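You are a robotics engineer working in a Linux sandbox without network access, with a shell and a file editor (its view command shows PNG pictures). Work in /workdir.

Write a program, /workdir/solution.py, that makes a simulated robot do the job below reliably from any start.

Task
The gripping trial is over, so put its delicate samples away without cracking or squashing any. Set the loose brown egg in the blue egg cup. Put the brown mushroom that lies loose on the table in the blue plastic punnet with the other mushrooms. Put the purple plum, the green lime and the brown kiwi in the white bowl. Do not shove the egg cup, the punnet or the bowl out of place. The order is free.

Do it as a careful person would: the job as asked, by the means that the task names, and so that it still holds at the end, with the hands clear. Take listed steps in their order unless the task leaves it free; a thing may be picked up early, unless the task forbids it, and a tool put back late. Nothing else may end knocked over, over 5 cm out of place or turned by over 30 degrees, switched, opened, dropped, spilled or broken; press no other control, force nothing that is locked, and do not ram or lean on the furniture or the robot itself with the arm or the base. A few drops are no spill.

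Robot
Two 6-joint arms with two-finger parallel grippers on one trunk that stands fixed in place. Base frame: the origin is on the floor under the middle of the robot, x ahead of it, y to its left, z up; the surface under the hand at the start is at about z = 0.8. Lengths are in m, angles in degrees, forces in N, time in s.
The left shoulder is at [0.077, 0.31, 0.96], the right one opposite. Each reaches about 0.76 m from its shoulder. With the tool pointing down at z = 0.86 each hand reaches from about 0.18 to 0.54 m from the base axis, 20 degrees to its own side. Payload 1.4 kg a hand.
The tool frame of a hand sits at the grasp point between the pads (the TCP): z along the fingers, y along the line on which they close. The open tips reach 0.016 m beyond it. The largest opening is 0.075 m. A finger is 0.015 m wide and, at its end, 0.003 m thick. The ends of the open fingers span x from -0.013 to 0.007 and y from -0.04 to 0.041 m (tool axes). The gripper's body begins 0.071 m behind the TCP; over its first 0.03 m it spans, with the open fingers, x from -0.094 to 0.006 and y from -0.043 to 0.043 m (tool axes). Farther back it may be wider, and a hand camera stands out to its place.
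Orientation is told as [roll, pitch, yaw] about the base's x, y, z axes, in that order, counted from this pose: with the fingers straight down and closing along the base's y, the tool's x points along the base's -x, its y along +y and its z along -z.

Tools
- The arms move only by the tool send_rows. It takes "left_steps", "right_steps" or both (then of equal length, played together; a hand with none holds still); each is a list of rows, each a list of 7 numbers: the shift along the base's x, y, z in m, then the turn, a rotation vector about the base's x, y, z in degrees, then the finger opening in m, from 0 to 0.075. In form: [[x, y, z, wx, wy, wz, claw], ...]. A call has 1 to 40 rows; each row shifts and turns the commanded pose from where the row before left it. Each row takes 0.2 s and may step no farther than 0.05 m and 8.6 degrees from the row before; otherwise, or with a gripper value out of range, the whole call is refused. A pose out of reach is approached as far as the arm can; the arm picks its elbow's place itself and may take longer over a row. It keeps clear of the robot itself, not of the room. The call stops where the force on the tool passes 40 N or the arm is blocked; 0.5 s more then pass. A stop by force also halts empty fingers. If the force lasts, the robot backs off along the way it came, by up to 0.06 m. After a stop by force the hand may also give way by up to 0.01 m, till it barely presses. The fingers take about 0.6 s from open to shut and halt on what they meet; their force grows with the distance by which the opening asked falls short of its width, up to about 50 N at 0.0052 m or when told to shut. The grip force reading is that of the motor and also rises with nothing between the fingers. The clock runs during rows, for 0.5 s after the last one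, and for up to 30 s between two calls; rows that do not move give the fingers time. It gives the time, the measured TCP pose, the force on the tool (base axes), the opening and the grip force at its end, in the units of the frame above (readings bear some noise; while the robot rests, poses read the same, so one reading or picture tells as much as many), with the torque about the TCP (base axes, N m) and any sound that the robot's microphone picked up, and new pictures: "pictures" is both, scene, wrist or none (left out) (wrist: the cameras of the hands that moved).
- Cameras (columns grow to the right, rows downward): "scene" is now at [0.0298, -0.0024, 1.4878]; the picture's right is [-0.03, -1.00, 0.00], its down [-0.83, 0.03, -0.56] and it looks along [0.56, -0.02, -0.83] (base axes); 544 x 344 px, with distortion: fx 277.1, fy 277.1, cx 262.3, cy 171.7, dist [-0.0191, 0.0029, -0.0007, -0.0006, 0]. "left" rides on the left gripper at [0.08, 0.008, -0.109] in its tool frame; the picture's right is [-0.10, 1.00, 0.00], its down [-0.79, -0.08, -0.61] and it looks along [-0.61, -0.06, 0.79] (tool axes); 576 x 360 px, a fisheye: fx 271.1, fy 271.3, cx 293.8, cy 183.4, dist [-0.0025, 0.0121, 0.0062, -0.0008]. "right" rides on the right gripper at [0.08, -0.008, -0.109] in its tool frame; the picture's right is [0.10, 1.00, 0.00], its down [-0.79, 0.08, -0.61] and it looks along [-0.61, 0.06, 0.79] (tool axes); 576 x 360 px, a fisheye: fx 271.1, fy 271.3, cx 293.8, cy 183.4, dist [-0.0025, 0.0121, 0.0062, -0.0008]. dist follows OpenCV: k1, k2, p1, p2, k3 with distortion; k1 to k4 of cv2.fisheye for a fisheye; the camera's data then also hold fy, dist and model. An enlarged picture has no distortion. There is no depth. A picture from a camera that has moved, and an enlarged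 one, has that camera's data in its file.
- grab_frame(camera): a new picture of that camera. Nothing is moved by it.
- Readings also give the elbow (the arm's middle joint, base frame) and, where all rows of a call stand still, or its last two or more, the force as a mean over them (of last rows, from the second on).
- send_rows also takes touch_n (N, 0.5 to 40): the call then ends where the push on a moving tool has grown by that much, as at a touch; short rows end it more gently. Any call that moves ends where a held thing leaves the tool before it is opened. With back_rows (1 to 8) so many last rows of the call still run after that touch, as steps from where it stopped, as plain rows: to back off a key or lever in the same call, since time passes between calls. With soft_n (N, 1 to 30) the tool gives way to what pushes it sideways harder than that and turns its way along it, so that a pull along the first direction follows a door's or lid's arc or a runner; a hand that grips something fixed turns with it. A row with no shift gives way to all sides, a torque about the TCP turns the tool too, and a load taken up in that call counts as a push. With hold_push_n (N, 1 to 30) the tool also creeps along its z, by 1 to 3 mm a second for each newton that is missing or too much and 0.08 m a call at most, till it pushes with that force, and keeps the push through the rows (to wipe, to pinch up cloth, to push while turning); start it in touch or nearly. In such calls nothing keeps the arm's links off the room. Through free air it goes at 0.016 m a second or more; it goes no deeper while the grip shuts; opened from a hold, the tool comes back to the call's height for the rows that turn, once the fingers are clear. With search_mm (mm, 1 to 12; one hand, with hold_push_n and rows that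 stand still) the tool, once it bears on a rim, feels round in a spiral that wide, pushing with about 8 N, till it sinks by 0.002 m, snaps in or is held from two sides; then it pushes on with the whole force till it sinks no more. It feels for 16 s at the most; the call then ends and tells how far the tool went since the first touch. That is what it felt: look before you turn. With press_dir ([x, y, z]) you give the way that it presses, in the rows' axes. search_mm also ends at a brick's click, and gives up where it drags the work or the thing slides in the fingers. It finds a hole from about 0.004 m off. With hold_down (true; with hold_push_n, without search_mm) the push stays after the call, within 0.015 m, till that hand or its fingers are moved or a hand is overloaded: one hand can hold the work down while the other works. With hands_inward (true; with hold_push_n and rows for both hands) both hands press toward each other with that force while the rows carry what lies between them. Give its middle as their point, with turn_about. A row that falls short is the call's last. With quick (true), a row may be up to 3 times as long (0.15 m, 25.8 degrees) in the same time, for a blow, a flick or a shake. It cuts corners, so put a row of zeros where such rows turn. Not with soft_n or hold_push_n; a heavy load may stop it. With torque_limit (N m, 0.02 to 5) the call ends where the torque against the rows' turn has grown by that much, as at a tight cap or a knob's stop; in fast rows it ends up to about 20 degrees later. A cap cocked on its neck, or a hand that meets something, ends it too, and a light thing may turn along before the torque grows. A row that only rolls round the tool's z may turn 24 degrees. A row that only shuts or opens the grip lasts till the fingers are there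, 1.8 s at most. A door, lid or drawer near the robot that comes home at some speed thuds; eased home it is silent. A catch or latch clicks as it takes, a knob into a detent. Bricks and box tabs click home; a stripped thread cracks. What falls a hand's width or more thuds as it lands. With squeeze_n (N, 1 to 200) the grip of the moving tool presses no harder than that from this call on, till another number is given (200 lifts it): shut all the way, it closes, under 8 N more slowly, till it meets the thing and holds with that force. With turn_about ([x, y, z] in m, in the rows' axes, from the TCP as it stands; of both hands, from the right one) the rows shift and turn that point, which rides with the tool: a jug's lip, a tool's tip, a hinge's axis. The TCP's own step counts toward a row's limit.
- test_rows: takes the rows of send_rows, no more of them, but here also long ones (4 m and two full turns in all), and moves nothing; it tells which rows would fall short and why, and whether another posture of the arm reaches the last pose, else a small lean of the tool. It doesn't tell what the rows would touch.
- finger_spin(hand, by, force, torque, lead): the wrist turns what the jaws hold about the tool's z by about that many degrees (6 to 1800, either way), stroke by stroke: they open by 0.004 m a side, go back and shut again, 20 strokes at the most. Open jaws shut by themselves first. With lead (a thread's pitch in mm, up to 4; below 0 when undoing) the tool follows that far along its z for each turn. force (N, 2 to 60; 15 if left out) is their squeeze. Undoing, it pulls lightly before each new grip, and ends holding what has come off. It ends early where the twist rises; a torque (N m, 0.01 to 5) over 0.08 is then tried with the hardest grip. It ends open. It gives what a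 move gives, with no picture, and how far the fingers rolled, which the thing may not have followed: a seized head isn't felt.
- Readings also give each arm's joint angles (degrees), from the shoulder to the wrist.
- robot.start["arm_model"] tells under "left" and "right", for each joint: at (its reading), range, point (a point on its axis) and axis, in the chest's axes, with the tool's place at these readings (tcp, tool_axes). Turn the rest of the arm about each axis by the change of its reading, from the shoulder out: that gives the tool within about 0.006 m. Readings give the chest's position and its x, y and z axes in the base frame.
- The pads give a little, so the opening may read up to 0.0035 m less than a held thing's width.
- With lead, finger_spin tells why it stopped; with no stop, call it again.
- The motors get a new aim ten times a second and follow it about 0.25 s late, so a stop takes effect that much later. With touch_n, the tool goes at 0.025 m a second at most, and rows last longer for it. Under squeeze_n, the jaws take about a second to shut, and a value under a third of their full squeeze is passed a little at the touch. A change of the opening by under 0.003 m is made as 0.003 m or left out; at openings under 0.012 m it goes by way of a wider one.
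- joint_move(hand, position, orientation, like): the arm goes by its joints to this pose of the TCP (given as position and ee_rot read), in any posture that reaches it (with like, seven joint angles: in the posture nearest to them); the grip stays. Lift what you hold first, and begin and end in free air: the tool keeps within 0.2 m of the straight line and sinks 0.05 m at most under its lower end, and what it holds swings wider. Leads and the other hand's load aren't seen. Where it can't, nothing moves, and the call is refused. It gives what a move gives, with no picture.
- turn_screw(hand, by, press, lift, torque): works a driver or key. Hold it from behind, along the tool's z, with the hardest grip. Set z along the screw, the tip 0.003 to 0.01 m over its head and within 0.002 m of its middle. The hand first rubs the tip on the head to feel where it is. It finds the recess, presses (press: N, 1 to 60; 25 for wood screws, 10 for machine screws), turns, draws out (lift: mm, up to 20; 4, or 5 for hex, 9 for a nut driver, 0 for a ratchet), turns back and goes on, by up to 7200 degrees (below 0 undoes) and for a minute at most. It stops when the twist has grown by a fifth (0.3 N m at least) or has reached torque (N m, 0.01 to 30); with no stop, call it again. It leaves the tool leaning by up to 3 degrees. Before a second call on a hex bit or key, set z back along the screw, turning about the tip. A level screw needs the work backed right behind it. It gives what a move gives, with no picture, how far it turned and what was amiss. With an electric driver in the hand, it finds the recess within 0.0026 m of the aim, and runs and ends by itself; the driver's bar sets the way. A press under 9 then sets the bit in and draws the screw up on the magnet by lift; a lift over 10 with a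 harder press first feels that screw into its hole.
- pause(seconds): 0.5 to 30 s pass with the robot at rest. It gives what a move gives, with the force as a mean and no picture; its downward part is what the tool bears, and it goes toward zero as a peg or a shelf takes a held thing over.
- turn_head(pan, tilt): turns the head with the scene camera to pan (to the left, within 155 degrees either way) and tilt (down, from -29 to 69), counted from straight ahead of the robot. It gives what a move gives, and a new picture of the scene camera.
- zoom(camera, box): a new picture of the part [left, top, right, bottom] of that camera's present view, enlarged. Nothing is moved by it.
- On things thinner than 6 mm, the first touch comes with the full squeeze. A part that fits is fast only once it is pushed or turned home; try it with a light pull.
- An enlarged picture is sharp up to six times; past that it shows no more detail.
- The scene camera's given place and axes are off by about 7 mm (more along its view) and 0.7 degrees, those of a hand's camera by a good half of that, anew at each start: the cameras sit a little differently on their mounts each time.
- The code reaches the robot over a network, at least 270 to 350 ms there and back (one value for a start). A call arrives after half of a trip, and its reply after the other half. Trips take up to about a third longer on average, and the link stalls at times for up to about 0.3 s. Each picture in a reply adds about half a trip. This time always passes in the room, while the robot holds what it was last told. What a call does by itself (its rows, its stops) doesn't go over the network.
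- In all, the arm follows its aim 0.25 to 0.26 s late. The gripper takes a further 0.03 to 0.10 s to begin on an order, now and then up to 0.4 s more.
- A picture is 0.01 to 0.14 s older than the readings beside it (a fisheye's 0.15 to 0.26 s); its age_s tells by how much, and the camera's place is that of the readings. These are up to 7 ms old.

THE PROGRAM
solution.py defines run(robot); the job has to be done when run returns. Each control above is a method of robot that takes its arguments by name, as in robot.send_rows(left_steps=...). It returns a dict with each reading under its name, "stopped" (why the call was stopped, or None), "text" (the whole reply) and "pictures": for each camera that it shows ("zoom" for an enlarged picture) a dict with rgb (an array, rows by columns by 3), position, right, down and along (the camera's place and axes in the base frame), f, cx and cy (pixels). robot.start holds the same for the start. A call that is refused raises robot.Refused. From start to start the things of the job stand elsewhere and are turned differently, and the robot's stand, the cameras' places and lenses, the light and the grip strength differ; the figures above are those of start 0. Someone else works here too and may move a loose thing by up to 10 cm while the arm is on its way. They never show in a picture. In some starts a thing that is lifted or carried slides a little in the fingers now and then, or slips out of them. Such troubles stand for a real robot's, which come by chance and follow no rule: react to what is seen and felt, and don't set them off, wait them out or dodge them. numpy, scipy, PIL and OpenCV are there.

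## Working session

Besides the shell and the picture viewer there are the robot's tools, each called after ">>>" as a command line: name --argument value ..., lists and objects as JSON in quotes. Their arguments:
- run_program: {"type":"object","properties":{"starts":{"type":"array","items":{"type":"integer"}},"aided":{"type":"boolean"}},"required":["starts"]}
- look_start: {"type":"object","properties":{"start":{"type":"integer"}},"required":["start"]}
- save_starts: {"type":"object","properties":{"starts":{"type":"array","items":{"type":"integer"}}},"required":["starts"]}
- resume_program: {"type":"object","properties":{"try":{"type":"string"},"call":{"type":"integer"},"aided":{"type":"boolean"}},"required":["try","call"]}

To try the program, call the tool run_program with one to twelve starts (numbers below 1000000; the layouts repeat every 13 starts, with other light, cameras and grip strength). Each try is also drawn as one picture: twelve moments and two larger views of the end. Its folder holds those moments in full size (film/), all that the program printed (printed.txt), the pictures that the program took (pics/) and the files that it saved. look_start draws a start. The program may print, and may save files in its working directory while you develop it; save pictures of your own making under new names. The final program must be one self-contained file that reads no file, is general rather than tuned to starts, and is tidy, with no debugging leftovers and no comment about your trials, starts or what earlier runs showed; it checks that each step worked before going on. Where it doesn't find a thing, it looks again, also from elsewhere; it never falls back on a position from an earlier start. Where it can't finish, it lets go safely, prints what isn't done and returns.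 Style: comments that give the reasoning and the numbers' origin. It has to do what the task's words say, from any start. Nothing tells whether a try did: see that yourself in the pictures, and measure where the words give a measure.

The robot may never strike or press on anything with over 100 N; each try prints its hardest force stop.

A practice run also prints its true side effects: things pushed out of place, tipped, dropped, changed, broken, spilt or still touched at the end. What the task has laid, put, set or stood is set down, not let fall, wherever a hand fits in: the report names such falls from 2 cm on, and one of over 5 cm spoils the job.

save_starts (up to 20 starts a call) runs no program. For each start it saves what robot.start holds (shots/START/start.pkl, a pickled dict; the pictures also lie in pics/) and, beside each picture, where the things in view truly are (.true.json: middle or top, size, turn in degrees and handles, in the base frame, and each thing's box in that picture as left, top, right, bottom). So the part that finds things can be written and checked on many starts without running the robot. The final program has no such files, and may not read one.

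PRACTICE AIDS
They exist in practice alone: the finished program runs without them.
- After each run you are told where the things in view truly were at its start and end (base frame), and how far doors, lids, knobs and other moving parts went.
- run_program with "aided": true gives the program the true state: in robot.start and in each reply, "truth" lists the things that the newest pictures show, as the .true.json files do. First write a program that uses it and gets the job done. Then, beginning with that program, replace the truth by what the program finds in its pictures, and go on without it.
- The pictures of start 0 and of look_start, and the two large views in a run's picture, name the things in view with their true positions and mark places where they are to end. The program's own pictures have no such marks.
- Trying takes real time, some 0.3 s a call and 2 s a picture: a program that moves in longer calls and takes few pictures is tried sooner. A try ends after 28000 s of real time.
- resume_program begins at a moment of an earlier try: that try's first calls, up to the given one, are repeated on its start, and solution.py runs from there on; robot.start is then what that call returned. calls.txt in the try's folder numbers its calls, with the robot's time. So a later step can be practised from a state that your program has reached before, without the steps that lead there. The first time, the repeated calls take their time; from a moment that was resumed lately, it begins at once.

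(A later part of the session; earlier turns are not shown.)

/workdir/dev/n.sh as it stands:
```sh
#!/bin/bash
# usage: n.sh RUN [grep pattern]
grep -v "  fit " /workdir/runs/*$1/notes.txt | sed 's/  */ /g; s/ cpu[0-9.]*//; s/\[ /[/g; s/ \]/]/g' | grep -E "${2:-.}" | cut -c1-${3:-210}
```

```bash
cd /workdir; cat src/a_base.py src/e_job.py
```

```text
"""Put the egg in its cup, the loose mushroom in the punnet and the three fruits in the bowl.

The scene camera finds everything by colour, and known shapes are fitted to the outlines.  Grasps and
set-down poses are chosen on a height map of the table.  The hand camera measures each thing and each
vessel again from close by, because the scene camera is only good to about a centimetre and things may
be moved.  The arms cannot feel forces as small as those that shove a bowl, so all is done by sight.
"""
from dataclasses import dataclass, field, replace

import cv2
import numpy as np
from scipy import ndimage
from scipy.optimize import linear_sum_assignment
from scipy.spatial.transform import Rotation

TABLE = 0.8                       # height of the table top, from the task
UP = np.array([0.0, 0.0, 1.0])
DOWN = np.diag([-1.0, 1.0, -1.0])  # the tool's axes (columns) at roll = pitch = yaw = 0
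OPEN = 0.075                      # the largest opening

EGG, MUSHROOM, PLUM, LIME, KIWI = "egg", "mushroom", "plum", "lime", "kiwi"
CUP, PUNNET, BOWL = "egg cup", "punnet", "bowl"
FILLING = "mushroom in the punnet"
VESSELS = (PUNNET, BOWL, CUP)
HOME = {KIWI: BOWL, LIME: BOWL, PLUM: BOWL, MUSHROOM: PUNNET, EGG: CUP}


def unit(v):
    v = np.asarray(v, float)
    return v / np.linalg.norm(v, axis=-1, keepdims=True)


def turn(vector):
    """Rotation matrix of a rotation vector in radians."""
    return cv2.Rodrigues(np.asarray(vector, float))[0]


def turn_between(a, b):
    """Rotation vector in degrees that takes the axes a to the axes b."""
    return Rotation.from_matrix(b @ np.swapaxes(a, -1, -2)).as_rotvec(degrees=True)


def length(v):
    return np.linalg.norm(v, axis=-1)


def orientations(headings, pitches, rolls=(0,)):
    """Tool axes for all combinations (degrees).  The camera trails the heading; a pitch over 0 swings
    the fingers forward and the camera down; a roll tilts the line on which the fingers close."""
    grid = np.stack(np.meshgrid(headings, rolls, np.negative(pitches)), -1).reshape(-1, 3)
    return Rotation.from_euler("ZXY", grid, degrees=True).as_matrix() @ DOWN


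# ---------------------------------------------------------------------------------------------------
# Shapes: clouds of surface points.  All sizes (m) are measured on the things themselves.
# ---------------------------------------------------------------------------------------------------

def ovoid(radii, step, power=2.0, taper=0.0):
    """A rounded body about its middle; power > 2 makes it barrel-like, taper thins its +x end."""
    count = int(4 * np.pi * np.mean(radii) ** 2 / step ** 2)
    x = np.linspace(-1, 1, count)
    around = np.arange(count) * np.pi * (3 - np.sqrt(5))
    ring = np.sqrt(1 - x ** 2)
    p = np.stack([x, ring * np.cos(around), ring * np.sin(around)], 1)
    p /= ((np.abs(x) ** power + ring ** power) ** (1 / power))[:, None]
    p[:, 1:] *= 1 - taper * p[:, :1]
    return p * radii


def resample(line, step):
    """Points about `step` apart along a polyline, its corners included."""
    line = np.asarray(line, float)
    parts = [np.linspace(a, b, max(1, int(np.ceil(np.linalg.norm(b - a) / step))), endpoint=False)
             for a, b in zip(line, line[1:])]
    return np.vstack(parts + [line[-1:]])


def lathe(profile, step, core=(0.0, 0.0)):
    """A profile of (radius, height) swept round a point, or round a rectangle of half sides `core`."""
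    rings = []
    for radius, height in resample(profile, step):
        around = np.linspace(0, 2 * np.pi, 4 * int(2 + 1.6 * radius / step) + 1) + 1e-6
        way = np.stack([np.cos(around), np.sin(around)], 1)
        ring = resample(radius * way + np.sign(way) * core, step)
        rings.append(np.column_stack([ring, np.full(len(ring), height)]))
    return np.vstack(rings)


def mushroom_shape(step):
    stem = lathe([(0.0, -0.0238), (0.009, -0.0238), (0.009, -0.012)], step)
    return np.vstack([ovoid(RADII[MUSHROOM], step), stem])


# Half sizes along a thing's own x (its long axis), y and z.  A mushroom's origin is its cap's middle.
RADII = {EGG: (0.0285, 0.0211, 0.0211), MUSHROOM: (0.0230, 0.0230, 0.0138), PLUM: (0.0277, 0.0254, 0.0250),
         LIME: (0.0283, 0.0238, 0.0230), KIWI: (0.0325, 0.0260, 0.0225), FILLING: (0.019, 0.019, 0.017)}
PUNNET_CORE = (0.050, 0.075)
# Vessels as (radius, height) from the middle of the foot, up the outside to the rim and down the inside.
PROFILE = {
    CUP: [(0.0205, 0.0), (0.021, 0.003), (0.0105, 0.016), (0.0105, 0.025), (0.018, 0.029), (0.0228, 0.036),
          (0.025, 0.061), (0.0238, 0.062), (0.0225, 0.061), (0.0183, 0.048), (0.013, 0.038), (0.0, 0.031)],
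    BOWL: [(0.033, 0.0), (0.033, 0.006), (0.047, 0.014), (0.060, 0.029), (0.070, 0.049), (0.0748, 0.066),
           (0.073, 0.068), (0.071, 0.066), (0.066, 0.049), (0.056, 0.031), (0.044, 0.018), (0.030, 0.011),
           (0.0, 0.011)],
    PUNNET: [(0.005, 0.0), (0.011, 0.046), (0.015, 0.046), (0.015, 0.050), (0.009, 0.050), (0.003, 0.003)],
}
RIM = {name: max(height for _, height in profile) for name, profile in PROFILE.items()}
WAIST = -0.0045   # the egg's own x at which it is widest
EGG_SEAT = 0.064  # height of that waist in the cup, whichever end is down
SHAPES = {
    EGG: lambda step: ovoid(RADII[EGG], step, taper=0.17),
    MUSHROOM: mushroom_shape,
    PLUM: lambda step: ovoid(RADII[PLUM], step, power=2.4),
    LIME: lambda step: ovoid(RADII[LIME], step, power=2.6),
    KIWI: lambda step: ovoid(RADII[KIWI], step, power=2.9),
    FILLING: lambda step: ovoid(RADII[FILLING], step),
    CUP: lambda step: lathe(PROFILE[CUP], step),
    BOWL: lambda step: lathe(PROFILE[BOWL], step),
    PUNNET: lambda step: lathe(PROFILE[PUNNET], step, PUNNET_CORE),
}
DENSE = {name: shape(0.0015) for name, shape in SHAPES.items()}   # for the height map
SPARSE = {name: shape(0.007) for name, shape in SHAPES.items()}   # for clearances
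# What is sure to show in a thing's own colour.  The mushroom's stem is white.  The walls under the rims
# mirror the wood, so that their colour may end anywhere between rim and foot.
COLOURED = {**{name: shape(0.0025) for name, shape in SHAPES.items()}, MUSHROOM: ovoid(RADII[MUSHROOM], 0.002),
            BOWL: lathe(PROFILE[BOWL][5:8], 0.004), PUNNET: lathe(PROFILE[PUNNET][2:4], 0.007, PUNNET_CORE)}
WALLED = {name: np.vstack([COLOURED[name], SPARSE[name]]) for name in (BOWL, PUNNET)}
SILHOUETTE = {**COLOURED, **WALLED}
# Where a vessel's contents show: its mouth, and a dome over it.
MOUTH = {BOWL: lathe([(0.072, RIM[BOWL]), (0.050, RIM[BOWL] + 0.016)], 0.01),
         CUP: lathe([(0.025, RIM[CUP]), (0.020, RIM[CUP] + 0.030)], 0.01),
         PUNNET: lathe([(0.006, RIM[PUNNET])], 0.01, PUNNET_CORE)}
ROUGHNESS = {MUSHROOM: 0.001, PLUM: 0.0005, LIME: 0.0005, KIWI: 0.0005}   # against the shapes; others 0.2 mm


@dataclass
class Thing:
    name: str
    position: np.ndarray
    axes: np.ndarray = field(default_factory=lambda: np.eye(3))
    outlines: tuple = ()   # its sightings at this place, newest first

    def points(self, clouds):
        return self.position + clouds[self.name] @ self.axes.T

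    def waist(self):
        """The middle of its widest part, where flat pads meet it."""
        return self.position + (self.name == EGG) * WAIST * self.axes[:, 0]

    def out_of(self, position, axes):
        """The thing in the base frame, if it is now given in a frame with this pose."""
        return Thing(self.name, position + axes @ self.position, axes @ self.axes)

    def into(self, position, axes):
        """The thing in a frame with this pose."""
        return Thing(self.name, (self.position - position) @ axes, axes.T @ self.axes)


# A finger is a wedge.  Rows: z in the tool frame, x of its back edge, its thickness outwards.
FINGER = np.array([(0.0133, -0.0060, 0.0026), (0.0, -0.0173, 0.0045), (-0.020, -0.0300, 0.0094),
                   (-0.035, -0.0395, 0.0163), (-0.050, -0.075, 0.028), (-0.064, -0.098, 0.035)])
FINGER_FRONT = 0.007   # x of the straight edge, on the camera's side
FINGER_TIP = 0.016     # z of its rounded end
CAMERA = np.array([0.087, 0.0, -0.118])   # the middle of the hand camera's housing
LENS, LOOK = np.array([0.08, 0.0, -0.109]), unit([-0.61, 0.0, 0.79])   # its place and axis, from the task


def finger_edges(opening, side, step, rows=FINGER):
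    """A finger's four long edges: front inner, front outer, back inner, back outer."""
    z, back, thick = resample(rows, step).T
    front, inner = np.full_like(z, FINGER_FRONT), np.full_like(z, opening / 2)
    return [np.stack([x, side * y, z], 1) for x in (front, back) for y in (inner, inner + thick)]


def hand_shape(opening):
    """Surface points of the hand in the tool frame: fingers, camera on its stalk, body and wrist."""
    parts = []
    for side in (1, -1):
        edges = finger_edges(opening, side, 0.010, np.vstack([(FINGER_TIP, *FINGER[0, 1:]), FINGER[1:]]))
        parts += edges + [(edges[1] + edges[3]) / 2]
    for middle, radii, step in ((CAMERA, (0.019, 0.026, 0.019), 0.014),
                                ((-0.044, 0, -0.080), (0.058, 0.050, 0.016), 0.028),
                                ((-0.044, 0, -0.180), (0.060, 0.060, 0.060), 0.040)):
        parts.append(middle + ovoid(radii, step))
    parts.append(resample([(-0.01, 0, -0.118), (0.07, 0, -0.118)], 0.012))
    return np.vstack(parts)


class Setback(Exception):
    """A step did not work out; the job goes on from a fresh look at the table."""


# ---------------------------------------------------------------------------------------------------
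# Finding things in a picture of the whole table
# ---------------------------------------------------------------------------------------------------

def within_reach(points):
    """The part of the table that the job can lie on: ahead of the robot and within an arm's length."""
    return (points[..., 0] > 0.25) & (np.hypot(points[..., 0] - 0.08, np.abs(points[..., 1]) - 0.31) < 0.76)


def spot_vessels(picture, last_seen):
    """Rough places of the vessels: where their colour, laid out on a map of the table, fills their shape
    and not its surroundings.  Places near where one was seen last count for more."""
    cell = 0.005
    x, y = np.mgrid[0.2:0.95:cell, -0.9:0.9:cell]
    patch = cell * (np.indices((57, 57)) - 28)
    radius = np.hypot(*patch)

    def match(name, mask, height, inside, around):
        places = np.dstack([x, y, np.full_like(x, TABLE + height)])
        u, v = np.moveaxis(picture.pixels(places).astype(np.float32), 2, 0)
        laid_out = cv2.remap(mask.astype(np.float32), u, v, cv2.INTER_LINEAR)
        score = cv2.filter2D(laid_out, -1, inside / inside.sum() - around / around.sum()) * within_reach(places)
        if name in last_seen:
            score -= 0.2 * (length((places - last_seen[name])[..., :2]) > 0.15)
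        return score.max(), Thing(name, places.reshape(-1, 3)[score.argmax()] - height * UP)

    blue, punnets = picture.blue(), []
    solid = filled(blue, 0.008 * picture.scale([0.6, 0.0, TABLE]))   # the mushrooms included
    for heading in np.radians(np.arange(-90, 90, 10)):
        axes = turn(heading * UP)
        beyond = (np.abs(np.tensordot(patch, axes[:2, :2], (0, 0))) - PUNNET_CORE).max(2) - 0.015
        score, punnet = match(PUNNET, solid, 0.046, beyond < 0, np.abs(beyond - 0.025) < 0.015)
        punnets.append((score, replace(punnet, axes=axes)))
    full = picture.white() + 0.8 * picture.produce()   # fruit may hide half of the bowl's wall
    bowl = match(BOWL, full, 0.066, np.abs(radius - 0.062) < 0.012, np.abs(radius - 0.090) < 0.010)
    found = {thing.name: thing for score, thing in (max(punnets, key=lambda pair: pair[0]), bowl) if score > 0.4}
    if PUNNET in found:
        blue &= gap_to(picture.cover(found[PUNNET].points(SPARSE))) > 0.008 * picture.scale(found[PUNNET].position)
    score, cup = match(CUP, blue, 0.020, radius < 0.024, np.abs(radius - 0.050) < 0.010)
    return {**found, CUP: cup} if score > 0.25 else found


def spot_loose(picture, vessels, last_seen):
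    """Rough places of the things that lie on the table."""
    lumps, middles, mouths = [], [], [picture.cover(vessel.points(MOUTH)) for vessel in vessels]
    for lump in picture.lumps(picture.produce(), 0.011 * picture.scale([0.75, 0.0, TABLE])):
        middle = picture.on_level(lump.middle, TABLE + 0.023)
        if within_reach(middle) and not any(mouth[tuple(lump.middle[::-1])] for mouth in mouths):
            lumps.append(lump)
            middles.append(middle)
    # All five show a circle of about 23 mm radius, unless they are partly hidden.  Egg and mushroom are
    # alike in the shade, so it also counts that things mostly stay where they were.
    costs = [[picture.tint_misfit(lump.mask, name) + (np.log(lump.radius / picture.scale(middle) / 0.023) / 0.2) ** 2
              + min((length(middle - last_seen.get(name, middle)) / 0.03) ** 2, 5)
              for lump, middle in zip(lumps, middles)] for name in HOME]
    names = list(HOME)
    return {names[i]: Thing(names[i], middles[j]) for i, j in assign(costs, 24).items()}


def spot_mushrooms(picture, punnet, let_go):
    """What is in the punnet.  The mushrooms are all alike, but no other can be where ours was let go."""
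    lumps = picture.lumps(picture.cover(punnet.points(MOUTH)) & ~picture.blue() & ~picture.hand,
                          0.008 * picture.scale(punnet.position))
    middles = [picture.on_level(lump.middle, TABLE + 0.019) for lump in lumps]
    return [Thing(MUSHROOM if length((middle - let_go)[:2]) < 0.035 else FILLING, middle) for middle in middles]


def spot_egg(picture, cup):
    """What is in the egg cup.  An egg behind it could not hide the cup's white inside."""
    inside = picture.cover(cup.position + lathe([(0.018, RIM[CUP])], 0.004))
    shell = filled(picture.produce() | picture.glaring(), 0.003 * picture.scale(cup.position))
    if (inside & shell).sum() > 0.5 * inside.sum():
        return [Thing(EGG, cup.position + (EGG_SEAT - WAIST) * UP, turn([0, -np.pi / 2, 0]))]
    return []


def spot_fruit(picture, bowl):
    """What is in the bowl.  The fruits touch and hide each other, so each pixel goes to the nearest hue."""
    names = [name for name in HOME if HOME[name] == BOWL]
    scale = picture.scale(bowl.position + 0.04 * UP)
    rim = bowl.points(COLOURED)
    near_rim = np.zeros(picture.size, np.uint8)
    for pixel in picture.pixels(rim[(rim - bowl.position)[:, :2] @ (picture.origin - bowl.position)[:2] > 0]):
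        cv2.circle(near_rim, pixel.round().astype(int), round(0.005 * scale), 1, -1)
    nearest = np.argmin([np.hypot(picture.red - TINT[name][1], (picture.yellow - TINT[name][2]) / 2)
                         for name in names], 0)
    produce, found = picture.produce() & picture.cover(bowl.points(MOUTH)), []
    for i, name in enumerate(names):
        # Where two colours meet, a thin seam may look like the third.
        mask = cv2.morphologyEx((produce & (nearest == i)).astype(np.uint8), cv2.MORPH_OPEN, disc(0.003 * scale))
< truncated lines 283-436 >
...ame == focus] + ([wide.held] if wide.held else [])
        if subjects:
            near = self.close_up(wide, subjects)
            coloured = recognise(near, seeming, 0.02)
            others = [thing for thing in seeming if thing.name in self.things] + subjects
            for thing in subjects:
                if outline := sharpened(near, thing, coloured.get(thing.name, outlines.get(thing.name)), others):
                    outlines[thing.name] = outline
        if arm.held:
            self.measure_held(arm, outlines.get(arm.held.name))

        result, seen = self.fit_hand(arm, outlines, focus), set()
        for thing, miss in zip(result.things, result.misses):
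            newest, *older = thing.outlines
            thing = replace(thing, outlines=self.things[thing.name].outlines)
            if thing.name == focus and focus in HOME:   # from this side it may turn out to lie another way
                sightings = newest.moved(result.shift, result.twist, arm.position), *older
                lie = best_lie(replace(thing, outlines=sightings), 0.001)
                thing, miss = lie.things[0], lie.misses[0]
            if miss < 0.002:
                self.things[thing.name] = thing
                seen.add(thing.name)
        arm.shift, arm.twist = arm.shift + result.shift, result.twist @ arm.twist
        arm.located_at = arm.read_position, arm.read_axes
        if focus and focus not in seen:
            self.miss(focus)
        picture = Picture(data, arm.wood, arm)
        if focus in HOME:
            self.check_neighbours(picture, focus, seen)
        return picture

    def miss(self, name):
        self.astray.append(name)
        raise Setback(f"the {name} is not where it was")

    def check_neighbours(self, picture, focus, seen):
        """A neighbour that has been moved may now be in the hand's way.  The head sees what the hand does not."""
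        scene = Picture(self.robot.grab_frame(camera="scene")["pictures"]["scene"], self.overview.wood)
        for name, thing in self.things.items():
            # 0.1 m for the move, and 0.25 m for the hand and a vessel.  A doubt that keeps coming is false.
            if name not in seen and length(thing.position - self.things[focus].position) < 0.35:
                vacancy = max(picture.vacancy(thing), scene.vacancy(thing) - self.overview.vacancy(thing))
                if vacancy > 0.3 and self.astray.count(name) < 2:
                    self.miss(name)

    @staticmethod
    def measure_held(arm, outline):
        """A held thing may have slid along the pads, or swung about the line between them."""
        if outline:
            outline = outline.moved(-arm.position, arm.axes.T, arm.position)   # into the tool frame
            result = fit([replace(arm.held, outlines=(outline,))], [[0.005, 0.001, 0.005, 0.12, 0.12, 0.12]])
            # The pads keep it centred; an outline that says otherwise has merged with something behind it.
            if result.misses[0] < 0.002 and abs(result.things[0].position[1]) < 0.002:
                arm.held = result.things[0]

    # ----- taking and putting ----------------------------------------------------------------------

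    def vantage(self, arm, position, axes, focus, leeway):
        """A place for a look, within `leeway` beside a position: from there the egg might hide the whole cup."""
        if focus != CUP:
            return position
        places = position + grid(leeway, leeway, leeway / 4)
        view = arm.view(places, axes, self.things[CUP].position + lathe([(0.025, RIM[CUP])], 0.004))
        # The way from where the hand is counts too, so that it does not waver between two sides.
        ways = (length(places - position) + 0.3 * length(places - arm.position)) / leeway
        return places[(ways - 5 * np.minimum(view, 0.7) + 5 * (arm.slack(places, axes) < 0)).argmin()]

    def go_over(self, arm, position, axes, focus):
        """Travel to above a pose, a little back along the fingers, from where the camera sees the place."""
        lookout = position - 0.04 * axes[:, 2]
        lookout[2] = max(position[2] + 0.05, arm.height_over(self.level(), axes))
        if focus == BOWL:
            lookout[2] = max(lookout[2], BOWL_VIEW + 0.025 - axes[2] @ CAMERA)
        arm.travel(self.vantage(arm, lookout, axes, focus, 0.06), axes, self.level())

    def approach(self, arm, focus, plan, standoff, within):
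        """Bring the hand to the best pose of a plan, which is made anew after each look.

        The last look is taken from `standoff` above the pose, so that little can go astray after it.
        With no standoff, the look from above everything has to do.
        """
        purpose = f"at the {focus or 'table'}"
        position, axes = plan().best(purpose, np.inf)
        self.go_over(arm, position, axes, focus)
        for _ in range(6):
            was = self.things.get(focus)
            self.look(arm, focus)
            poses = plan()
            # A change of mind has to pay for itself; going along with a thing that has been moved is none.
            same = position + self.things[focus].position - was.position if focus else position
            poses.costs += (np.minimum((length(turn_between(axes, poses.axes)) / 9) ** 2, 8)
                            + np.minimum((length(poses.positions - same) / 0.012) ** 2, 4))
            before, (position, axes) = (position, axes), poses.best(purpose)
            if not arm.held:
                arm.claw = approach_opening(self.things[focus], axes)
            halt = self.vantage(arm, position + standoff * UP, axes, focus, 0.016)
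            way, turning = halt - arm.position, length(turn_between(arm.axes, axes))
            if length(turn_between(before[1], axes)) > 20 or length((position - before[0])[:2]) > 0.045:
                self.go_over(arm, position, axes, focus)
            elif not standoff or (length(way) < 0.012 and turning < 8):
                arm.descend(position, axes, within)
                return
            else:
                if length(way[:2]) > 0.015:
                    arm.rise(self.level())
                arm.line(halt, axes, CARRY, early=8)
        raise Setback(f"the hand does not come to rest {purpose}")

    def terrain(self, name, but=None):
        # Fruit in the bowl rolls aside where it is brushed, so it counts as 6 mm lower: the next lands more softly.
        rolling = [fruit.name for fruit in self.contents.get(BOWL, [])]
        return Terrain([replace(thing, position=thing.position - 0.006 * (thing.name in rolling) * UP)
                        for thing in self.everything(but)], self.things[name].position)

    def varied(self, poses, name):
        """What has failed twice may fail again in the same way, so each further attempt favours another heading."""
        further = max(self.attempts[name] - 2, 0)
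        favoured = turn(2.4 * further * UP)[0]   # steps of 2.4 radians spread evenly round the circle
        return replace(poses, costs=poses.costs + 3 * min(further, 2) * (1 - poses.axes[:, :, 0] @ favoured))

    def grasps(self, arm, name):
        poses = grasps(arm, self.things[name], self.terrain(name, but=name))
        if name == EGG:
            costs = upending_costs(arm, poses, self.things[EGG], self.things[CUP], self.terrain(CUP, but=EGG))
            poses.costs += np.minimum(costs, self.detour)
        return self.varied(poses, name)

    def placings(self, arm, held):
        home = HOME[held.name]
        poses = placings_in(arm, held, self.things[home], self.contents[home], self.terrain(home, but=held.name))
        return self.varied(poses, held.name)

    def look_past_neighbour(self, arm):
        """An egg may lean on a neighbour that hides its tip; only from the open side can that be told."""
        middle = self.things[EGG].position
        ways = np.vstack([thing.points(SPARSE) for thing in self.everything(but=EGG)]) - middle
        way = ways[length(ways).argmin()]
        if length(way) < RADII[EGG][0] + 0.015:
            axes = orientations(np.arange(-180, 180, 15), (20, 35, 50))
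            # The camera stands out along the tool's x.
            costs = 10 * axes[:, :2, 0] @ unit(way[:2]) + reach_cost(arm, middle + 0.06 * UP, axes)
            self.go_over(arm, middle, axes[costs.argmin()], EGG)
            self.look(arm, EGG)

    def take(self, arm, name):
        self.measured.pop(name, None)
        arm.claw = OPEN
        if name == EGG:
            self.look_past_neighbour(arm)
        self.approach(arm, name, lambda: self.grasps(arm, name), 0.035, 0.004)
        arm.fingers(0.0)
        arm.taken = self.things.pop(name), arm.read_position, arm.read_axes
        thing = arm.taken[0].into(arm.position, arm.axes)
        # The pads give by up to 3.5 mm.  Much less than that means a grip on the very edge, or on nothing.
        if not -0.009 < arm.opening - width_of(thing, np.eye(3)) < 0.006:
            raise Setback(f"the fingers closed to {arm.opening * 1000:.0f} mm on the {name}")
        thing.position[1] = 0   # the pads centre it
        arm.held = thing
        self.handled.add(name)
        arm.rise(self.level())

    def release(self, arm):
        self.last_seen[arm.held.name] = arm.held.out_of(arm.position, arm.axes).position
        arm.held = None
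        arm.fingers(min(OPEN, arm.opening + RELEASE_PLAY + 0.002))
        arm.rise(self.level(), SLOW)

    def put(self, arm):
        # The bowl is roomy and has to be seen from high up.  The cup is only 3 mm wider than the egg.
        home = HOME[arm.held.name]
        standoff, within = {BOWL: (0.0, 0.005), PUNNET: (0.035, 0.003), CUP: (0.024, 0.002)}[home]
        self.approach(arm, home, lambda: self.placings(arm, arm.held), standoff, within)
        position, axes = arm.position, arm.axes
        self.release(arm)
        if home == BOWL:   # fruit rolls, and only from above can the room for the next one be measured
            arm.claw = OPEN
            self.go_over(arm, position, axes, BOWL)
            self.inspect(BOWL, self.look(arm, BOWL))

    def free_spot(self, arm, was):
        """A place of bare wood, well inside the table's edge and the arm's reach, near where a thing was."""
        spots = grid(0.25, 0.4, 0.01) + [0.5, was.position[1], TABLE]
        picture = self.overview
        bare = picture.bare() | (gap_to(picture.cover(was.points(SPARSE))) < 4)
        u, v = np.clip(picture.pixels(spots), 0, np.array(picture.size[::-1]) - 1).astype(int).T
        clear = gap_to(~ndimage.binary_closing(bare, iterations=2))[v, u] / picture.scale(was.position)
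        apart = np.min([length(spots[:, None, :2] - thing.points(SPARSE)[::5, :2]).min(1)
                        for thing in self.everything()], 0)
        # With the tool pointing down, the arm has most freedom about 0.42 m from its shoulder.
        costs = (((length((spots - arm.kinematics.base)[:, :2]) - 0.42) / 0.05) ** 2
                 + 30 * np.exp(-clear / 0.018) + 30 * np.exp(-apart / 0.03) + length(spots - was.position) / 0.04)
        if HOME[was.name] in self.astray[-1:]:   # it may now stand anywhere within 0.1 m of where it was
            costs += 20 * (length(spots[:, None] - self.things[HOME[was.name]].points(SPARSE)[::5]).min(1) < 0.14)
        return spots[(costs + 100 * (clear < 0.025)).argmin()]

    def lay_down(self, arm):
        """Set the held thing on the table.  An egg is laid across the arm: so it is easiest to stand up."""
        was = arm.taken[0]
        spot = self.free_spot(arm, was) + 0.016 * UP
        axes = orientations(bearing(arm, spot) + np.arange(-130, 131, 5), np.arange(-40, 56, 5), (-14, -7, 0, 7, 14))

        def plan():
            lie = axes @ arm.held.axes
            if was.name == EGG:
                outward = unit((spot - arm.kinematics.base) * [1, 1, 0])
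                costs = ((lie[:, 2, 0] + 0.17) / 0.15) ** 2 + (lie[:, :, 0] @ outward / 0.3) ** 2
            else:
                costs = 60 * (1 - lie[:, 2] @ was.axes[2])
            return placings(arm, arm.held, spot[None], axes, costs[None], Terrain(self.everything(), spot))

        self.approach(arm, None, plan, 0.03, 0.004)
        self.release(arm)

    def put_back(self, arm):
        """The last resort: at the readings at which a thing was taken it is back on the table."""
        position, axes = arm.taken[1] + arm.shift + SET_GAP * UP, arm.twist @ arm.taken[2]
        self.go_over(arm, position, axes, None)
        arm.line(position, axes, early=8)
        self.release(arm)

    def cost_with(self, arm, name):
        poses = self.grasps(arm, name)
        if name == EGG or not np.isfinite(poses.least()):
            return poses.least()
        held = self.things[name].into(*poses.best(f"at the {name}", np.inf))
        return poses.least() + min(self.placings(arm, held).least(), DETOUR * 4)

    def move(self, name):
        """One attempt to put a thing in its vessel.  An egg that this grip cannot stand up stays in the hand."""
        arm = min(self.arms, key=lambda arm: self.cost_with(arm, name))
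        self.take(arm, name)
        if name == EGG and self.placings(arm, arm.held).least() > self.detour + 8:
            self.detour += DETOUR
        else:
            self.put(arm)

    def free_hands(self):
        """Leave the hands empty, open and over everything."""
        for arm in self.arms:
            try:
                if arm.held:
                    self.lay_down(arm)
            finally:
                if arm.held:
                    self.put_back(arm)
            if arm.claw == 0:   # after a poor grip, which may still pinch something
                arm.fingers(min(OPEN, arm.opening + APPROACH_PLAY))
            arm.rise(self.level())

    def step(self):
        """Look at the table and try the next thing.  Returns whether there was one."""
        self.free_hands()
        self.survey()
        waiting = [name for name in HOME if name in self.whole() & set(self.things) and self.attempts[name] < ATTEMPTS]
        if waiting:
            # What has failed twice waits for the others, which may be in its way.  The egg is last by HOME's
            # order: the hand has to swing low and wide to stand it up.
            name = min(waiting, key=lambda name: self.attempts[name] // 2)
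            self.attempts[name] += 1
            self.move(name)
        return bool(waiting)


def run(robot):
    job = Job(robot)
    for _ in range(len(HOME) * ATTEMPTS + 3):   # the last rounds only free the hands and look
        try:
            if not job.step():
                break
        except Exception as trouble:   # whatever it was, the safe way on is to set down what is held and look
            print(f"{trouble}; looking again")
    for name, home in HOME.items():
        if name in job.done():
            print(f"the {name} is in the {home}")
        else:
            print(f"NOT DONE: the {name}", f"has not been set in the {home}" if name in job.whole() else "broke")
```

```bash
cd /workdir; sed -n 88,255p src/e_job.py
```

```text
                         for name in names], 0)
    produce, found = picture.produce() & picture.cover(bowl.points(MOUTH)), []
    for i, name in enumerate(names):
        # Where two colours meet, a thin seam may look like the third.
        mask = cv2.morphologyEx((produce & (nearest == i)).astype(np.uint8), cv2.MORPH_OPEN, disc(0.003 * scale))
        mask = filled(main_parts(mask > 0, 0.3), 0.003 * scale)
        if mask.sum() < 0.15 * np.pi * (0.024 * scale) ** 2:
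            continue
        # A fruit's middle is 32 mm up in the bottom of the bowl, and 52 mm where it leans on the wall.
        thing = Thing(name, picture.on_level(np.argwhere(mask).mean(0)[::-1], TABLE + 0.042))
        if outline := picture.outline(mask, near_rim > 0):
            fits = [fit([replace(thing, axes=turn(heading * UP), outlines=(outline,))],
                        [[0.015, 0.015, 0.008, 0.4, 0.4, 0.4]]) for heading in np.radians([0, 60, 120])]
            thing = min(fits, key=lambda result: result.cost).things[0]
        # A glossy fruit mirrors the bowl at its edge, so it looks up to 10 % smaller and farther than it is.
        # It lies where on its line of sight it just touches the bowl or another fruit.
        nearer = np.arange(-0.005, 0.04, 0.001)
        places = thing.position + nearer[:, None] * unit(picture.origin - thing.position)
        gaps = Terrain([bowl, *found], bowl.position).distance(places) - RADII[name][2]
        costs = (gaps / 0.002) ** 2 + (nearer / 0.012 - (name != KIWI)) ** 2
        found.append(replace(thing, position=places[costs.argmin()]))
    return found


# ---------------------------------------------------------------------------------------------------
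# The job
# ---------------------------------------------------------------------------------------------------

ATTEMPTS = 8   # for each thing
DETOUR = 15    # the cost of laying the egg down to take it anew; it grows by as much each time


class Job:
    def __init__(self, robot):
        self.robot = robot
        self.overview = self.head_picture()
        self.arms = [Arm(robot, side, self.overview.wood) for side in ("left", "right")]
        self.things = {}      # by name: the vessels, and what lies loose on the table
        self.contents = {}    # by vessel: what is in it, told from its foot
        self.measured = {}    # rough place and fitted shape of each thing that has been left alone since
        self.last_seen = {}   # places
        self.handled = set()  # things that have been picked up
        self.astray = []      # names of things that were missed at their place, in that order
        self.attempts = dict.fromkeys(HOME, 0)
        self.detour = DETOUR

    # ----- what is where ---------------------------------------------------------------------------

    def done(self):
        return {thing.name for contents in self.contents.values() for thing in contents} & self.whole()

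    def whole(self):
        return {name for name in HOME if not any(name in arm.broken for arm in self.arms)}

    def everything(self, but=None):
        things = [thing for thing in self.things.values() if thing.name != but]
        for name, contents in self.contents.items():
            if vessel := self.things.get(name):
                things += [thing.out_of(vessel.position, np.eye(3)) for thing in contents]
        return things

    def level(self):
        """A height 15 mm over everything, wherever it may have been moved."""
        return 0.015 + max([thing.points(SPARSE)[:, 2].max() for thing in self.everything()] + [TABLE + RIM[BOWL]])

    def close_up(self, picture, things):
        """An enlarged picture of these things, or the picture itself if they nearly fill it."""
        pixels = picture.pixels(np.vstack([thing.points(SPARSE) for thing in things]))
        margin = 0.014 * picture.scale(things[0].position)
        low, high = np.clip([pixels.min(0) - margin, pixels.max(0) + margin], 0, picture.size[::-1])
        if (high - low).max() > 0.85 * picture.size[0] or (high - low).min() < 8:
            return picture
        reply = self.robot.zoom(camera=picture.arm.side if picture.arm else "scene",
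                                box=[int(value) for value in (*low, *high)])
        return Picture(reply["pictures"]["zoom"], picture.wood, picture.arm)

    def measure(self, picture, rough):
        """Fit the shapes of newly spotted things to enlarged pictures, unless they still lie as they did."""
        for name, guess in rough.items():
            if name in self.things:
                continue
            if name not in self.measured or length(self.measured[name][0] - guess.position) > 0.004:
                near = self.close_up(picture, [guess])
                outline = recognise(near, list({**rough, **self.things}.values()), 0.03).get(name)
                thing = best_lie(replace(guess, outlines=(outline,)), 0.015).things[0] if outline else guess
                self.measured[name] = guess.position, thing
            self.things[name] = self.measured[name][1]

    def inspect(self, name, picture):
        """Note what is in a vessel.  What was seen in it before and does not show now is taken to be hidden."""
        vessel, carried = self.things[name], self.handled - set(self.things)
        picture = self.close_up(picture, [vessel])
        if name == PUNNET:
            found = spot_mushrooms(picture, vessel, self.last_seen[MUSHROOM] if MUSHROOM in carried else np.inf)
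        else:
            found = (spot_egg if name == CUP else spot_fruit)(picture, vessel)
        found = [thing.into(vessel.position, np.eye(3)) for thing in found if thing.name in {*carried, FILLING}]
        names = {thing.name for thing in found}
        self.contents[name] = found + [thing for thing in self.contents.get(name, []) if thing.name not in names]

    def head_picture(self):
        return Picture(self.robot.turn_head(pan=0, tilt=52)["pictures"]["scene"], WOOD, doubt=ANY_LIGHT)

    def views(self):
        """Pictures of the table: from the head with the arms out of the way, then from each hand, held high,
        looking ahead and across."""
        for arm in self.arms:
            arm.park(self.level())
        self.overview = self.head_picture()
        yield self.overview
        for arm in self.arms:
            for x, heading, pitch in ((0.42, 0, 20), (0.52, -55, 35)):
                axes = orientations([heading * arm.sign], [pitch])[0]
                arm.travel(np.array([x, 0.28 * arm.sign, 1.0]), axes, self.level())
                yield self.look(arm)
            arm.park(self.level())

    def survey(self):
        """Look from one place after another, until each thing is seen on the table or in its vessel."""
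        for picture in self.views():
            if picture is self.overview:
                self.things = {}
            self.measure(picture, spot_vessels(picture, self.last_seen))
            vessels = [name for name in VESSELS if name in self.things]
            loose = spot_loose(picture, [self.things[name] for name in vessels], self.last_seen)
            # Until its vessel is found, there is no telling whether a thing is in it.
            loose = {name: thing for name, thing in loose.items() if HOME[name] in vessels}
            if picture is self.overview:   # what lies on the table is in no vessel, whatever was believed
                for contents in self.contents.values():
                    contents[:] = [thing for thing in contents if thing.name not in loose]
            self.measure(picture, {name: thing for name, thing in loose.items() if name not in self.done()})
            self.last_seen.update({name: thing.position for name, thing in self.things.items()})
            for name in vessels:
                lost = self.handled - self.done() - set(self.things)
                if name not in self.contents or name in map(HOME.get, lost):
                    self.inspect(name, picture)
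            if self.done() | set(self.things) >= {*self.whole(), *VESSELS}:
                return

    def fit_hand(self, arm, outlines, focus=None):
        """How the hand's believed pose and the things' places have to change to agree with these outlines."""
        # The first sightings of the focus are from other sides than the last ones, and so tell how it is turned.
        seen = [replace(thing, outlines=(outlines[name], *(thing.outlines[-3:] if name == focus else ())))
                for name, thing in self.things.items() if name in outlines]
        if not seen:
            return Fit([], [], np.zeros(3), np.eye(3), 0.0)
        # The scene camera places things against each other to about 3 mm.
        return fit(seen, [resting_spread(thing.name, 0.003) for thing in seen], arm.position, arm.doubt())

    def look(self, arm, focus=None):
        """Find the hand among the things with its own camera; measure the focus, and what it holds, closely."""
        data = self.robot.grab_frame(camera=arm.side)["pictures"][arm.side]
        wide = Picture(data, arm.wood, arm)
        # A first, generous search tells where the things seem to be from this hand.
        rough = self.fit_hand(arm, recognise(wide, self.everything(), 0.025 + 3 * arm.doubt()[0]))
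        seeming = [thing.into(arm.position + rough.shift, rough.twist).out_of(arm.position, np.eye(3))
                   for thing in self.everything()]
        outlines = recognise(wide, seeming, 0.02)
        subjects = [thing for thing in seeming if thing.name == focus] + ([wide.held] if wide.held else [])
        if subjects:
            near = self.close_up(wide, subjects)
            coloured = recognise(near, seeming, 0.02)
            others = [thing for thing in seeming if thing.name in self.things] + subjects
            for thing in subjects:
                if outline := sharpened(near, thing, coloured.get(thing.name, outlines.get(thing.name)), others):
                    outlines[thing.name] = outline
        if arm.held:
            self.measure_held(arm, outlines.get(arm.held.name))
```

```bash
cd /workdir; cat src/d_plan.py
```

```text
# ---------------------------------------------------------------------------------------------------
# Choosing poses.  Costs have no unit: 1 is a slight drawback, 10 a serious one.
# ---------------------------------------------------------------------------------------------------

# Places for a thing along the middle line of the wedge-shaped pads (tool frame), from deep to shallow.
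HOLDS = np.array([(-0.0036 + 0.43 * z, 0, z) for z in (-0.001, 0.002, 0.005, 0.008)])
APPROACH_PLAY = 0.022   # by how much the fingers are wider than a thing on the way down to it
RELEASE_PLAY = 0.006    # and after letting go
DROP = 0.003            # each so much by which it is let go higher costs 1
BLOCKED = 1000          # the cost of a pose that is only good for having a closer look
SET_GAP = 0.003         # a thing is let go this far over its seat: about the error of the hand camera


class Terrain:
    """Distance to the nearest thing, on a grid round a place.  Things count as solid down to the table,
    so from a pose that is clear the hand can always go straight up."""
    CELL, HALF, LEVELS, FAR = 0.002, 115, 66, 15

    def __init__(self, things, middle):
        self.corner = np.array([*(middle[:2] - self.HALF * self.CELL), TABLE])
        tops = np.full((2 * self.HALF + 1,) * 2, -1, np.float32)
        for thing in things:
            cells = (thing.points(DENSE) - self.corner) / self.CELL
            cells = cells[((cells[:, :2] > 0) & (cells[:, :2] < 2 * self.HALF)).all(1)]
            np.maximum.at(tops, tuple(cells[:, :2].round().astype(int).T), cells[:, 2])
        flat = np.minimum([gap_to(tops > level - 0.5) for level in range(self.LEVELS)], self.FAR) ** 2
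        field = flat.copy()
        for down in range(1, self.FAR):
            field[down:] = np.minimum(field[down:], flat[:-down] + down ** 2)
        self.field = np.moveaxis(np.sqrt(field), 0, 2) * self.CELL

    def distance(self, points):
        cells = np.clip(((points - self.corner) / self.CELL + 0.5).astype(int), 0, np.array(self.field.shape) - 1)
        return self.field[cells[..., 0], cells[..., 1], cells[..., 2]]

    def room(self, positions, axes, shape, doubt=TILT_DOUBT):
        """For each pose of a shape: the room left to the nearest thing and to the table."""
        points = positions[:, None] + shape @ np.swapaxes(axes, 1, 2)
        margin = doubt * length(shape)
        return (self.distance(points) - margin).min(1), (points[..., 2] - TABLE - margin).min(1)


@dataclass
class Poses:
    """Candidate poses of the tool with their costs."""
    positions: np.ndarray
    axes: np.ndarray
    costs: np.ndarray

    def where(self, kept):
        return Poses(self.positions[kept], self.axes[kept], self.costs[kept])

    def best(self, purpose, limit=BLOCKED):
        if self.least() >= limit:
            raise Setback(f"no clear pose {purpose}")
        i = self.costs.argmin()
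        return self.positions[i], self.axes[i]

    def least(self):
        return self.costs.min(initial=np.inf)


def reach_cost(arm, positions, axes):
    """Poses near a joint's limit are poor, since the hand's error has yet to be made up for."""
    slack = np.minimum(arm.slack(positions, axes), arm.slack(positions + 0.04 * UP, axes) + 8)
    return np.where(slack > 2, 6 * np.exp(-slack / 6), np.inf)


def width_of(thing, axes):
    return np.ptp(axes[..., 1] @ thing.points(SPARSE).T, axis=-1)


def approach_opening(thing, axes):
    radii = RADII[thing.name]
    lengthwise = (axes[..., 1] @ thing.axes[:, 0]) ** 2 > 0.5
    return np.minimum(OPEN, 2 * np.where(lengthwise, radii[0], radii[1]) + APPROACH_PLAY)


def grasps(arm, thing, terrain):
    """Ways to take a thing: across its narrow side or, where a neighbour leaves no room for that, by its ends."""
    axes = orientations(np.arange(-180, 180, 5), np.arange(-45, 56, 5), np.arange(-21, 22, 7))
    # Taken askew, an oval thing may swing round or squirt out; within 1.5 mm of a true width it stays.
    long, short, _ = 2 * np.array(RADII[thing.name])
    share = (axes[:, :, 1] @ thing.axes[:, 0]) ** 2
    excess = (long - short) * np.minimum(share, 2 - 2 * share)
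    if thing.name == MUSHROOM:   # it is taken by the cap's edge
        excess = 0.02 * (axes[:, :, 1] @ thing.axes[:, 2]) ** 2
    costs = (excess / 0.0008 + (long - short) * (share > 0.5) / 0.0006
             + (axes[:, 2, 1] / 0.18) ** 2 + ((axes[:, 2, 0] + 0.2) / 0.55) ** 2)
    axes, costs = axes[excess < 0.004], costs[excess < 0.004]
    # The pads end 16 mm beyond the TCP.  The deeper a thing lies between them, the farther it can slide and
    # still be held.  But in the bowl the fingertips have to find room beside the fruit.
    depth = 0.001 if HOME[thing.name] == BOWL else -0.004
    middles = HOLDS - ((thing.waist() - thing.position) @ axes * [1, 0, 1])[:, None]
    positions = thing.position - middles @ np.swapaxes(axes, 1, 2)
    poses = Poses(positions.reshape(-1, 3), np.repeat(axes, len(HOLDS), 0),
                  (costs[:, None] + ((HOLDS[:, 2] - depth) / 0.0046) ** 2).ravel())
    poses.costs += reach_cost(arm, poses.positions, poses.axes)
    poses = poses.where(np.isfinite(poses.costs))
    openings = approach_opening(thing, poses.axes)
    for opening in np.unique(openings):
        these = openings == opening
        beside, below = terrain.room(poses.positions[these], poses.axes[these], hand_shape(opening))
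        poses.costs[these] += np.where((beside > 0.001) & (below > 0.0005), 10 * np.exp(-beside / 0.004), BLOCKED)
        poses.costs[these] += 3 * np.exp(-np.maximum(below, -0.004) / 0.002)
    return poses.where(poses.costs < poses.least() + 60)


def placings(arm, held, spots, axes, costs, terrain):
    """Ways to set a held thing (tool frame) down: each spot with each orientation, as low as all stays clear.

    `costs` is a table of spots by orientations.
    """
    positions = spots[:, None] - axes @ held.waist()
    poses = Poses(positions.reshape(-1, 3), np.tile(axes, (len(spots), 1, 1)), costs.ravel())
    poses.costs = poses.costs + reach_cost(arm, poses.positions + 0.02 * UP, poses.axes)
    poses = poses.where(np.isfinite(poses.costs))
    hand = hand_shape(width_of(held, np.eye(3)) + RELEASE_PLAY)
    # The load may brush what is beside it, so it counts as 2 mm (8 %) smaller, and by as much lower.
    load = held.position + 0.92 * (held.points(SPARSE) - held.position)
    lift = np.full(len(poses.costs), 0.064)
    for step in 0.032 / 2 ** np.arange(6):   # halving down to 1 mm
        positions = poses.positions + (lift - step)[:, None] * UP
        clear = np.minimum(*terrain.room(positions - (SET_GAP + 0.002) * UP, poses.axes, load, 0.0)) > 0
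        clear[clear] = np.minimum(*terrain.room(positions[clear], poses.axes[clear], hand, 0.035)) >= 0.002
        lift -= step * clear
    poses.positions = poses.positions + lift[:, None] * UP
    beside, below = terrain.room(poses.positions, poses.axes, hand)
    poses.costs += lift / DROP + 2 * np.exp(-beside / 0.005) + 10 * np.exp(-below / 0.008)
    return poses.where(lift < 0.06)


def grid(half_x, half_y, step):
    x, y = np.meshgrid(np.arange(-half_x, half_x + 1e-6, step), np.arange(-half_y, half_y + 1e-6, step))
    return np.column_stack([x.ravel(), y.ravel(), np.zeros(x.size)])


def bearing(arm, point):
    """Heading in degrees from the shoulder to a point."""
    way = point - arm.kinematics.base
    return np.degrees(np.arctan2(way[1], way[0]))


def egg_tilt_cost(cosine):
    """An egg that leans by up to 15 degrees still goes into the cup; beyond 30 it would stay on the rim."""
    tilt = np.degrees(np.arccos(np.minimum(np.abs(cosine), 1)))
    return np.where(tilt < 28, (tilt / 8) ** 2, np.inf)


def cup_orientations(arm, cup):
    return orientations(bearing(arm, cup.position) + np.arange(-130, 131, 10), np.arange(-70, 71, 4), (-10, 0, 10))


def placings_in(arm, held, vessel, contents, terrain):
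    """Ways to set a held thing down in its vessel."""
    heading = bearing(arm, vessel.position)
    if vessel.name == CUP:
        axes = cup_orientations(arm, vessel)
        spots = EGG_SEAT * UP[None]
        costs = egg_tilt_cost(axes[:, 2] @ held.axes[:, 0])[None]
    else:
        # Among other fruit, a roll lets one finger stay high while the other goes into a gap.
        rolls = (-18, 0, 18) if vessel.name == BOWL and contents else (0,)
        axes = orientations(heading + np.arange(-75, 76, 15), np.arange(4, 61, 8), rolls)
        if vessel.name == BOWL:
            spots = grid(0.042, 0.042, 0.006)
            spots = spots[length(spots) < 0.046]
            # Three fruits fit side by side on a ring of 28 mm; one in the middle would block the others.
            costs = (2 - len(contents)) * np.minimum(((length(spots) - 0.028) / 0.011)[:, None] ** 2, 1.5)
            spots = spots + (PROFILE[BOWL][-1][1] + 0.021) * UP
        else:
            spots = grid(*(np.array(PUNNET_CORE) - 0.020), 0.005) + 0.023 * UP
            # The mushroom is kept about upright, so that it does not tumble against the others.
            costs = np.zeros((len(spots), 1)) + 20 * (1 - np.abs(axes[:, 2] @ held.axes[:, 2]))
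        costs = costs + 0.5 * (1 + axes[:, :, 0] @ [np.cos(np.radians(heading)), np.sin(np.radians(heading)), 0])
    poses = placings(arm, held, vessel.position + spots @ vessel.axes.T, axes, costs, terrain)
    if vessel.name == CUP:
        # The margins keep the fingers 5 mm over the rim.  Most of that is better spent on a softer landing
        # for the egg, since a touch from above cannot shove the cup.
        seats = TABLE + EGG_SEAT - poses.axes[:, 2] @ held.waist()
        poses.positions[:, 2] = np.maximum(poses.positions[:, 2] - 0.003, seats + SET_GAP)
    return poses


def upending_costs(arm, poses, egg, cup, terrain):
    """For each grasp of the egg, the cost of standing it upright in the cup afterwards."""
    axes = cup_orientations(arm, cup)
    seat = cup.position + EGG_SEAT * UP
    # A ball stands in for the egg here, since it is not yet known how the egg will lie in the hand.
    ends = placings(arm, Thing(FILLING, np.zeros(3)), seat[None], axes, np.zeros(len(axes)), terrain)
    along = egg.axes[:, 0] @ poses.axes
    waists = np.einsum("ni,nij->nj", egg.waist() - poses.positions, poses.axes)
    ups = ends.axes[:, 2].T.astype(np.float32)
    return (egg_tilt_cost(along @ ups) + waists @ ups / DROP + ends.costs).min(1, initial=np.inf)
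```

```bash
cd /workdir/dev; ./n.sh 029_start141 egg 220 | tail -40; echo ------; ./n.sh 029_start180 egg 220 | tail -40
```

```text
#17 inspect egg cup head 0
#17 t=13 SURVEY done [] {'punnet': 5, 'bowl': 0, 'egg cup': 0}
 egg cup [589. 275.7 800.] h0/d-0 err[-11. -14.3 -0.]
 egg [606.4 170.4 820.7] h-44/d10 err[-6.6 -11.6 -4.3]
#44 t=65 SURVEY done ['kiwi'] {'punnet': 5, 'bowl': 1, 'egg cup': 0}
#70 t=116 SURVEY done ['kiwi', 'lime'] {'punnet': 5, 'bowl': 2, 'egg cup': 0}
#96 t=167 SURVEY done ['kiwi', 'lime', 'plum'] {'punnet': 5, 'bowl': 3, 'egg cup': 0}
#121 t=215 SURVEY done ['kiwi', 'lime', 'mushroom', 'plum'] {'punnet': 7, 'bowl': 3, 'egg cup': 0}
 cost left egg 31.5
 cost right egg inf
#125 t=222 look left egg at[597.2 182.8 912.6][-59. 37. -2.] shift[-8.4 -10.1 -18.] twist[2.6 4.9 -1.3] h-91/d-28 err[-7.7 -12. -2.9]
#129 t=232 look left egg at[578.9 174. 918.2][94. -2. -6.] shift[-15.3 -13.3 -17.2] twist[5.2 5.8 -1.7] h-117/d-58 err[-9.9 -9.6 0.2]
#133 t=236 look left egg at[601.5 172.1 867.4][95. -5. -7.] shift[-15.8 -14.4 -16.1] twist[5.1 5.7 -1.8] h-119/d-59 err[-9.5 -9.3 -0.9]
#137 t=244 ARRIVED egg at[605.5 172.3 830.8][95. -5. -8.]
#140 TOOK egg opening 0.0423 held [-0.2 0. 4.8]
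#144 t=268 look left egg cup at[580.9 233.8 935.][-113. -32. 10.] shift[-9.5 -10.3 -11.3] twist[6.6 4.9 -2.1] h0/d-0 err[-10.9 -11.5 -0.] held[-0.2 0. 4.8] err[-15.6 -18.3 -2.1]
#147 t=271 look left egg cup at[573.9 259.2 901.3][-113. -30. 9.] shift[-9.2 -11.5 -10.3] twist[6.5 4.8 -2.1] h0/d-0 err[-11.1 -10.4 -0.] held[3.8 1.4 6.1] err[-11.9 -12.7 -0.8]
#150 t=274 look left egg cup at[577.8 257.1 907.8][-112. -26. 1.] shift[-9.2 -11.9 -8.7] twist[6.2 4.6 -1.6] h0/d-0 err[-9.4 -10.5 -0.1] held[3.8 1.4 6.1] err[-9.6 -12.8 -0.9]
#154 t=280 ARRIVED egg cup at[586. 273.4 885.7][-112. -26. -0.]
#162 inspect egg cup head 1 egg[0. 0. 68.5]err[-2. -3. -3.5]
#162 t=293 SURVEY done ['egg', 'kiwi', 'lime', 'mushroom', 'plum'] {'punnet': 7, 'bowl': 3, 'egg cup': 1}
 egg cup [588.6 275.4 800.] h0/d-0 err[-11.4 -14.6 -0.]
------
#17 inspect egg cup head 0
#17 t=13 SURVEY done [] {'punnet': 5, 'bowl': 0, 'egg cup': 0}
 egg cup [590. 303.5 800.] h0/d-0 err[-10. 13.5 -0.]
 egg [608.2 195.3 820.7] h-43/d10 err[-4.8 13.3 -4.3]
#43 t=64 SURVEY done ['kiwi'] {'punnet': 5, 'bowl': 1, 'egg cup': 0}
#69 t=119 SURVEY done ['kiwi', 'lime'] {'punnet': 5, 'bowl': 2, 'egg cup': 0}
#94 t=174 SURVEY done ['kiwi', 'lime', 'plum'] {'punnet': 5, 'bowl': 3, 'egg cup': 0}
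#107 t=197 SURVEY done ['kiwi', 'lime', 'plum'] {'punnet': 5, 'bowl': 3, 'egg cup': 0}
#135 t=258 SURVEY done ['kiwi', 'lime', 'mushroom', 'plum'] {'punnet': 6, 'bowl': 3, 'egg cup': 0}
 cost left egg 22.4
 cost right egg inf
#139 t=265 look left egg at[601. 208. 912.9][-59. 37. -1.] shift[-6.7 13.9 -19.7] twist[2.6 3.9 -2.4] h-91/d-27 err[-7.2 12. -2.9]
#143 t=275 look left egg at[577. 196.3 912.3][94. -2. -6.] shift[-14.3 9.2 -18.4] twist[5.7 4.9 -2.9] h-117/d-58 err[-10. 14.6 0.1]
#147 t=279 look left egg at[604. 196.8 872.5][95. -5. -8.] shift[-14.8 7.9 -17.9] twist[5.7 4.8 -2.9] h-119/d-59 err[-9.3 15.4 -0.5]
#151 t=287 ARRIVED egg at[607. 197.5 832.][95. -5. -7.]
#154 TOOK egg opening 0.0426 held [-0.1 0. 3.9]
#158 t=311 look left egg cup at[582.4 264. 938.6][-109. -32. 10.] shift[-8.9 15. -12.9] twist[7.3 3.9 -3.1] h0/d-0 err[-9.6 14.7 -0.] held[8.1 -0.2 3.4] err[-13.1 10.4 -0.1]
#161 t=314 look left egg cup at[583.4 277.6 901.5][-109. -22. 9.] shift[-8.7 13.8 -12.3] twist[7.2 3.9 -3.1] h0/d-0 err[-9.7 15.6 -0.] held[6.6 -0.6 6.5] err[-11.8 12.6 -1.1]
#164 t=318 look left egg cup at[583. 280.1 908.5][-119. -18. 1.] shift[-9.5 12.8 -11.3] twist[7.2 3.9 -3.1] h0/d-0 err[-9. 16.3 -0.] held[5.1 -0.2 8.3] err[-10.6 12.6 -2.9]
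#166 t=322 ARRIVED egg cup at[585.6 298.6 878.8][-119. -18. -0.]
#173 inspect egg cup head 1 egg[0. 0. 68.5]err[-3. -2. -3.5]
#173 t=335 SURVEY done ['egg', 'kiwi', 'lime', 'mushroom', 'plum'] {'punnet': 6, 'bowl': 3, 'egg cup': 1}
 egg cup [589.2 303.1 800.] h0/d-0 err[-9.8 13.1 0.]
```

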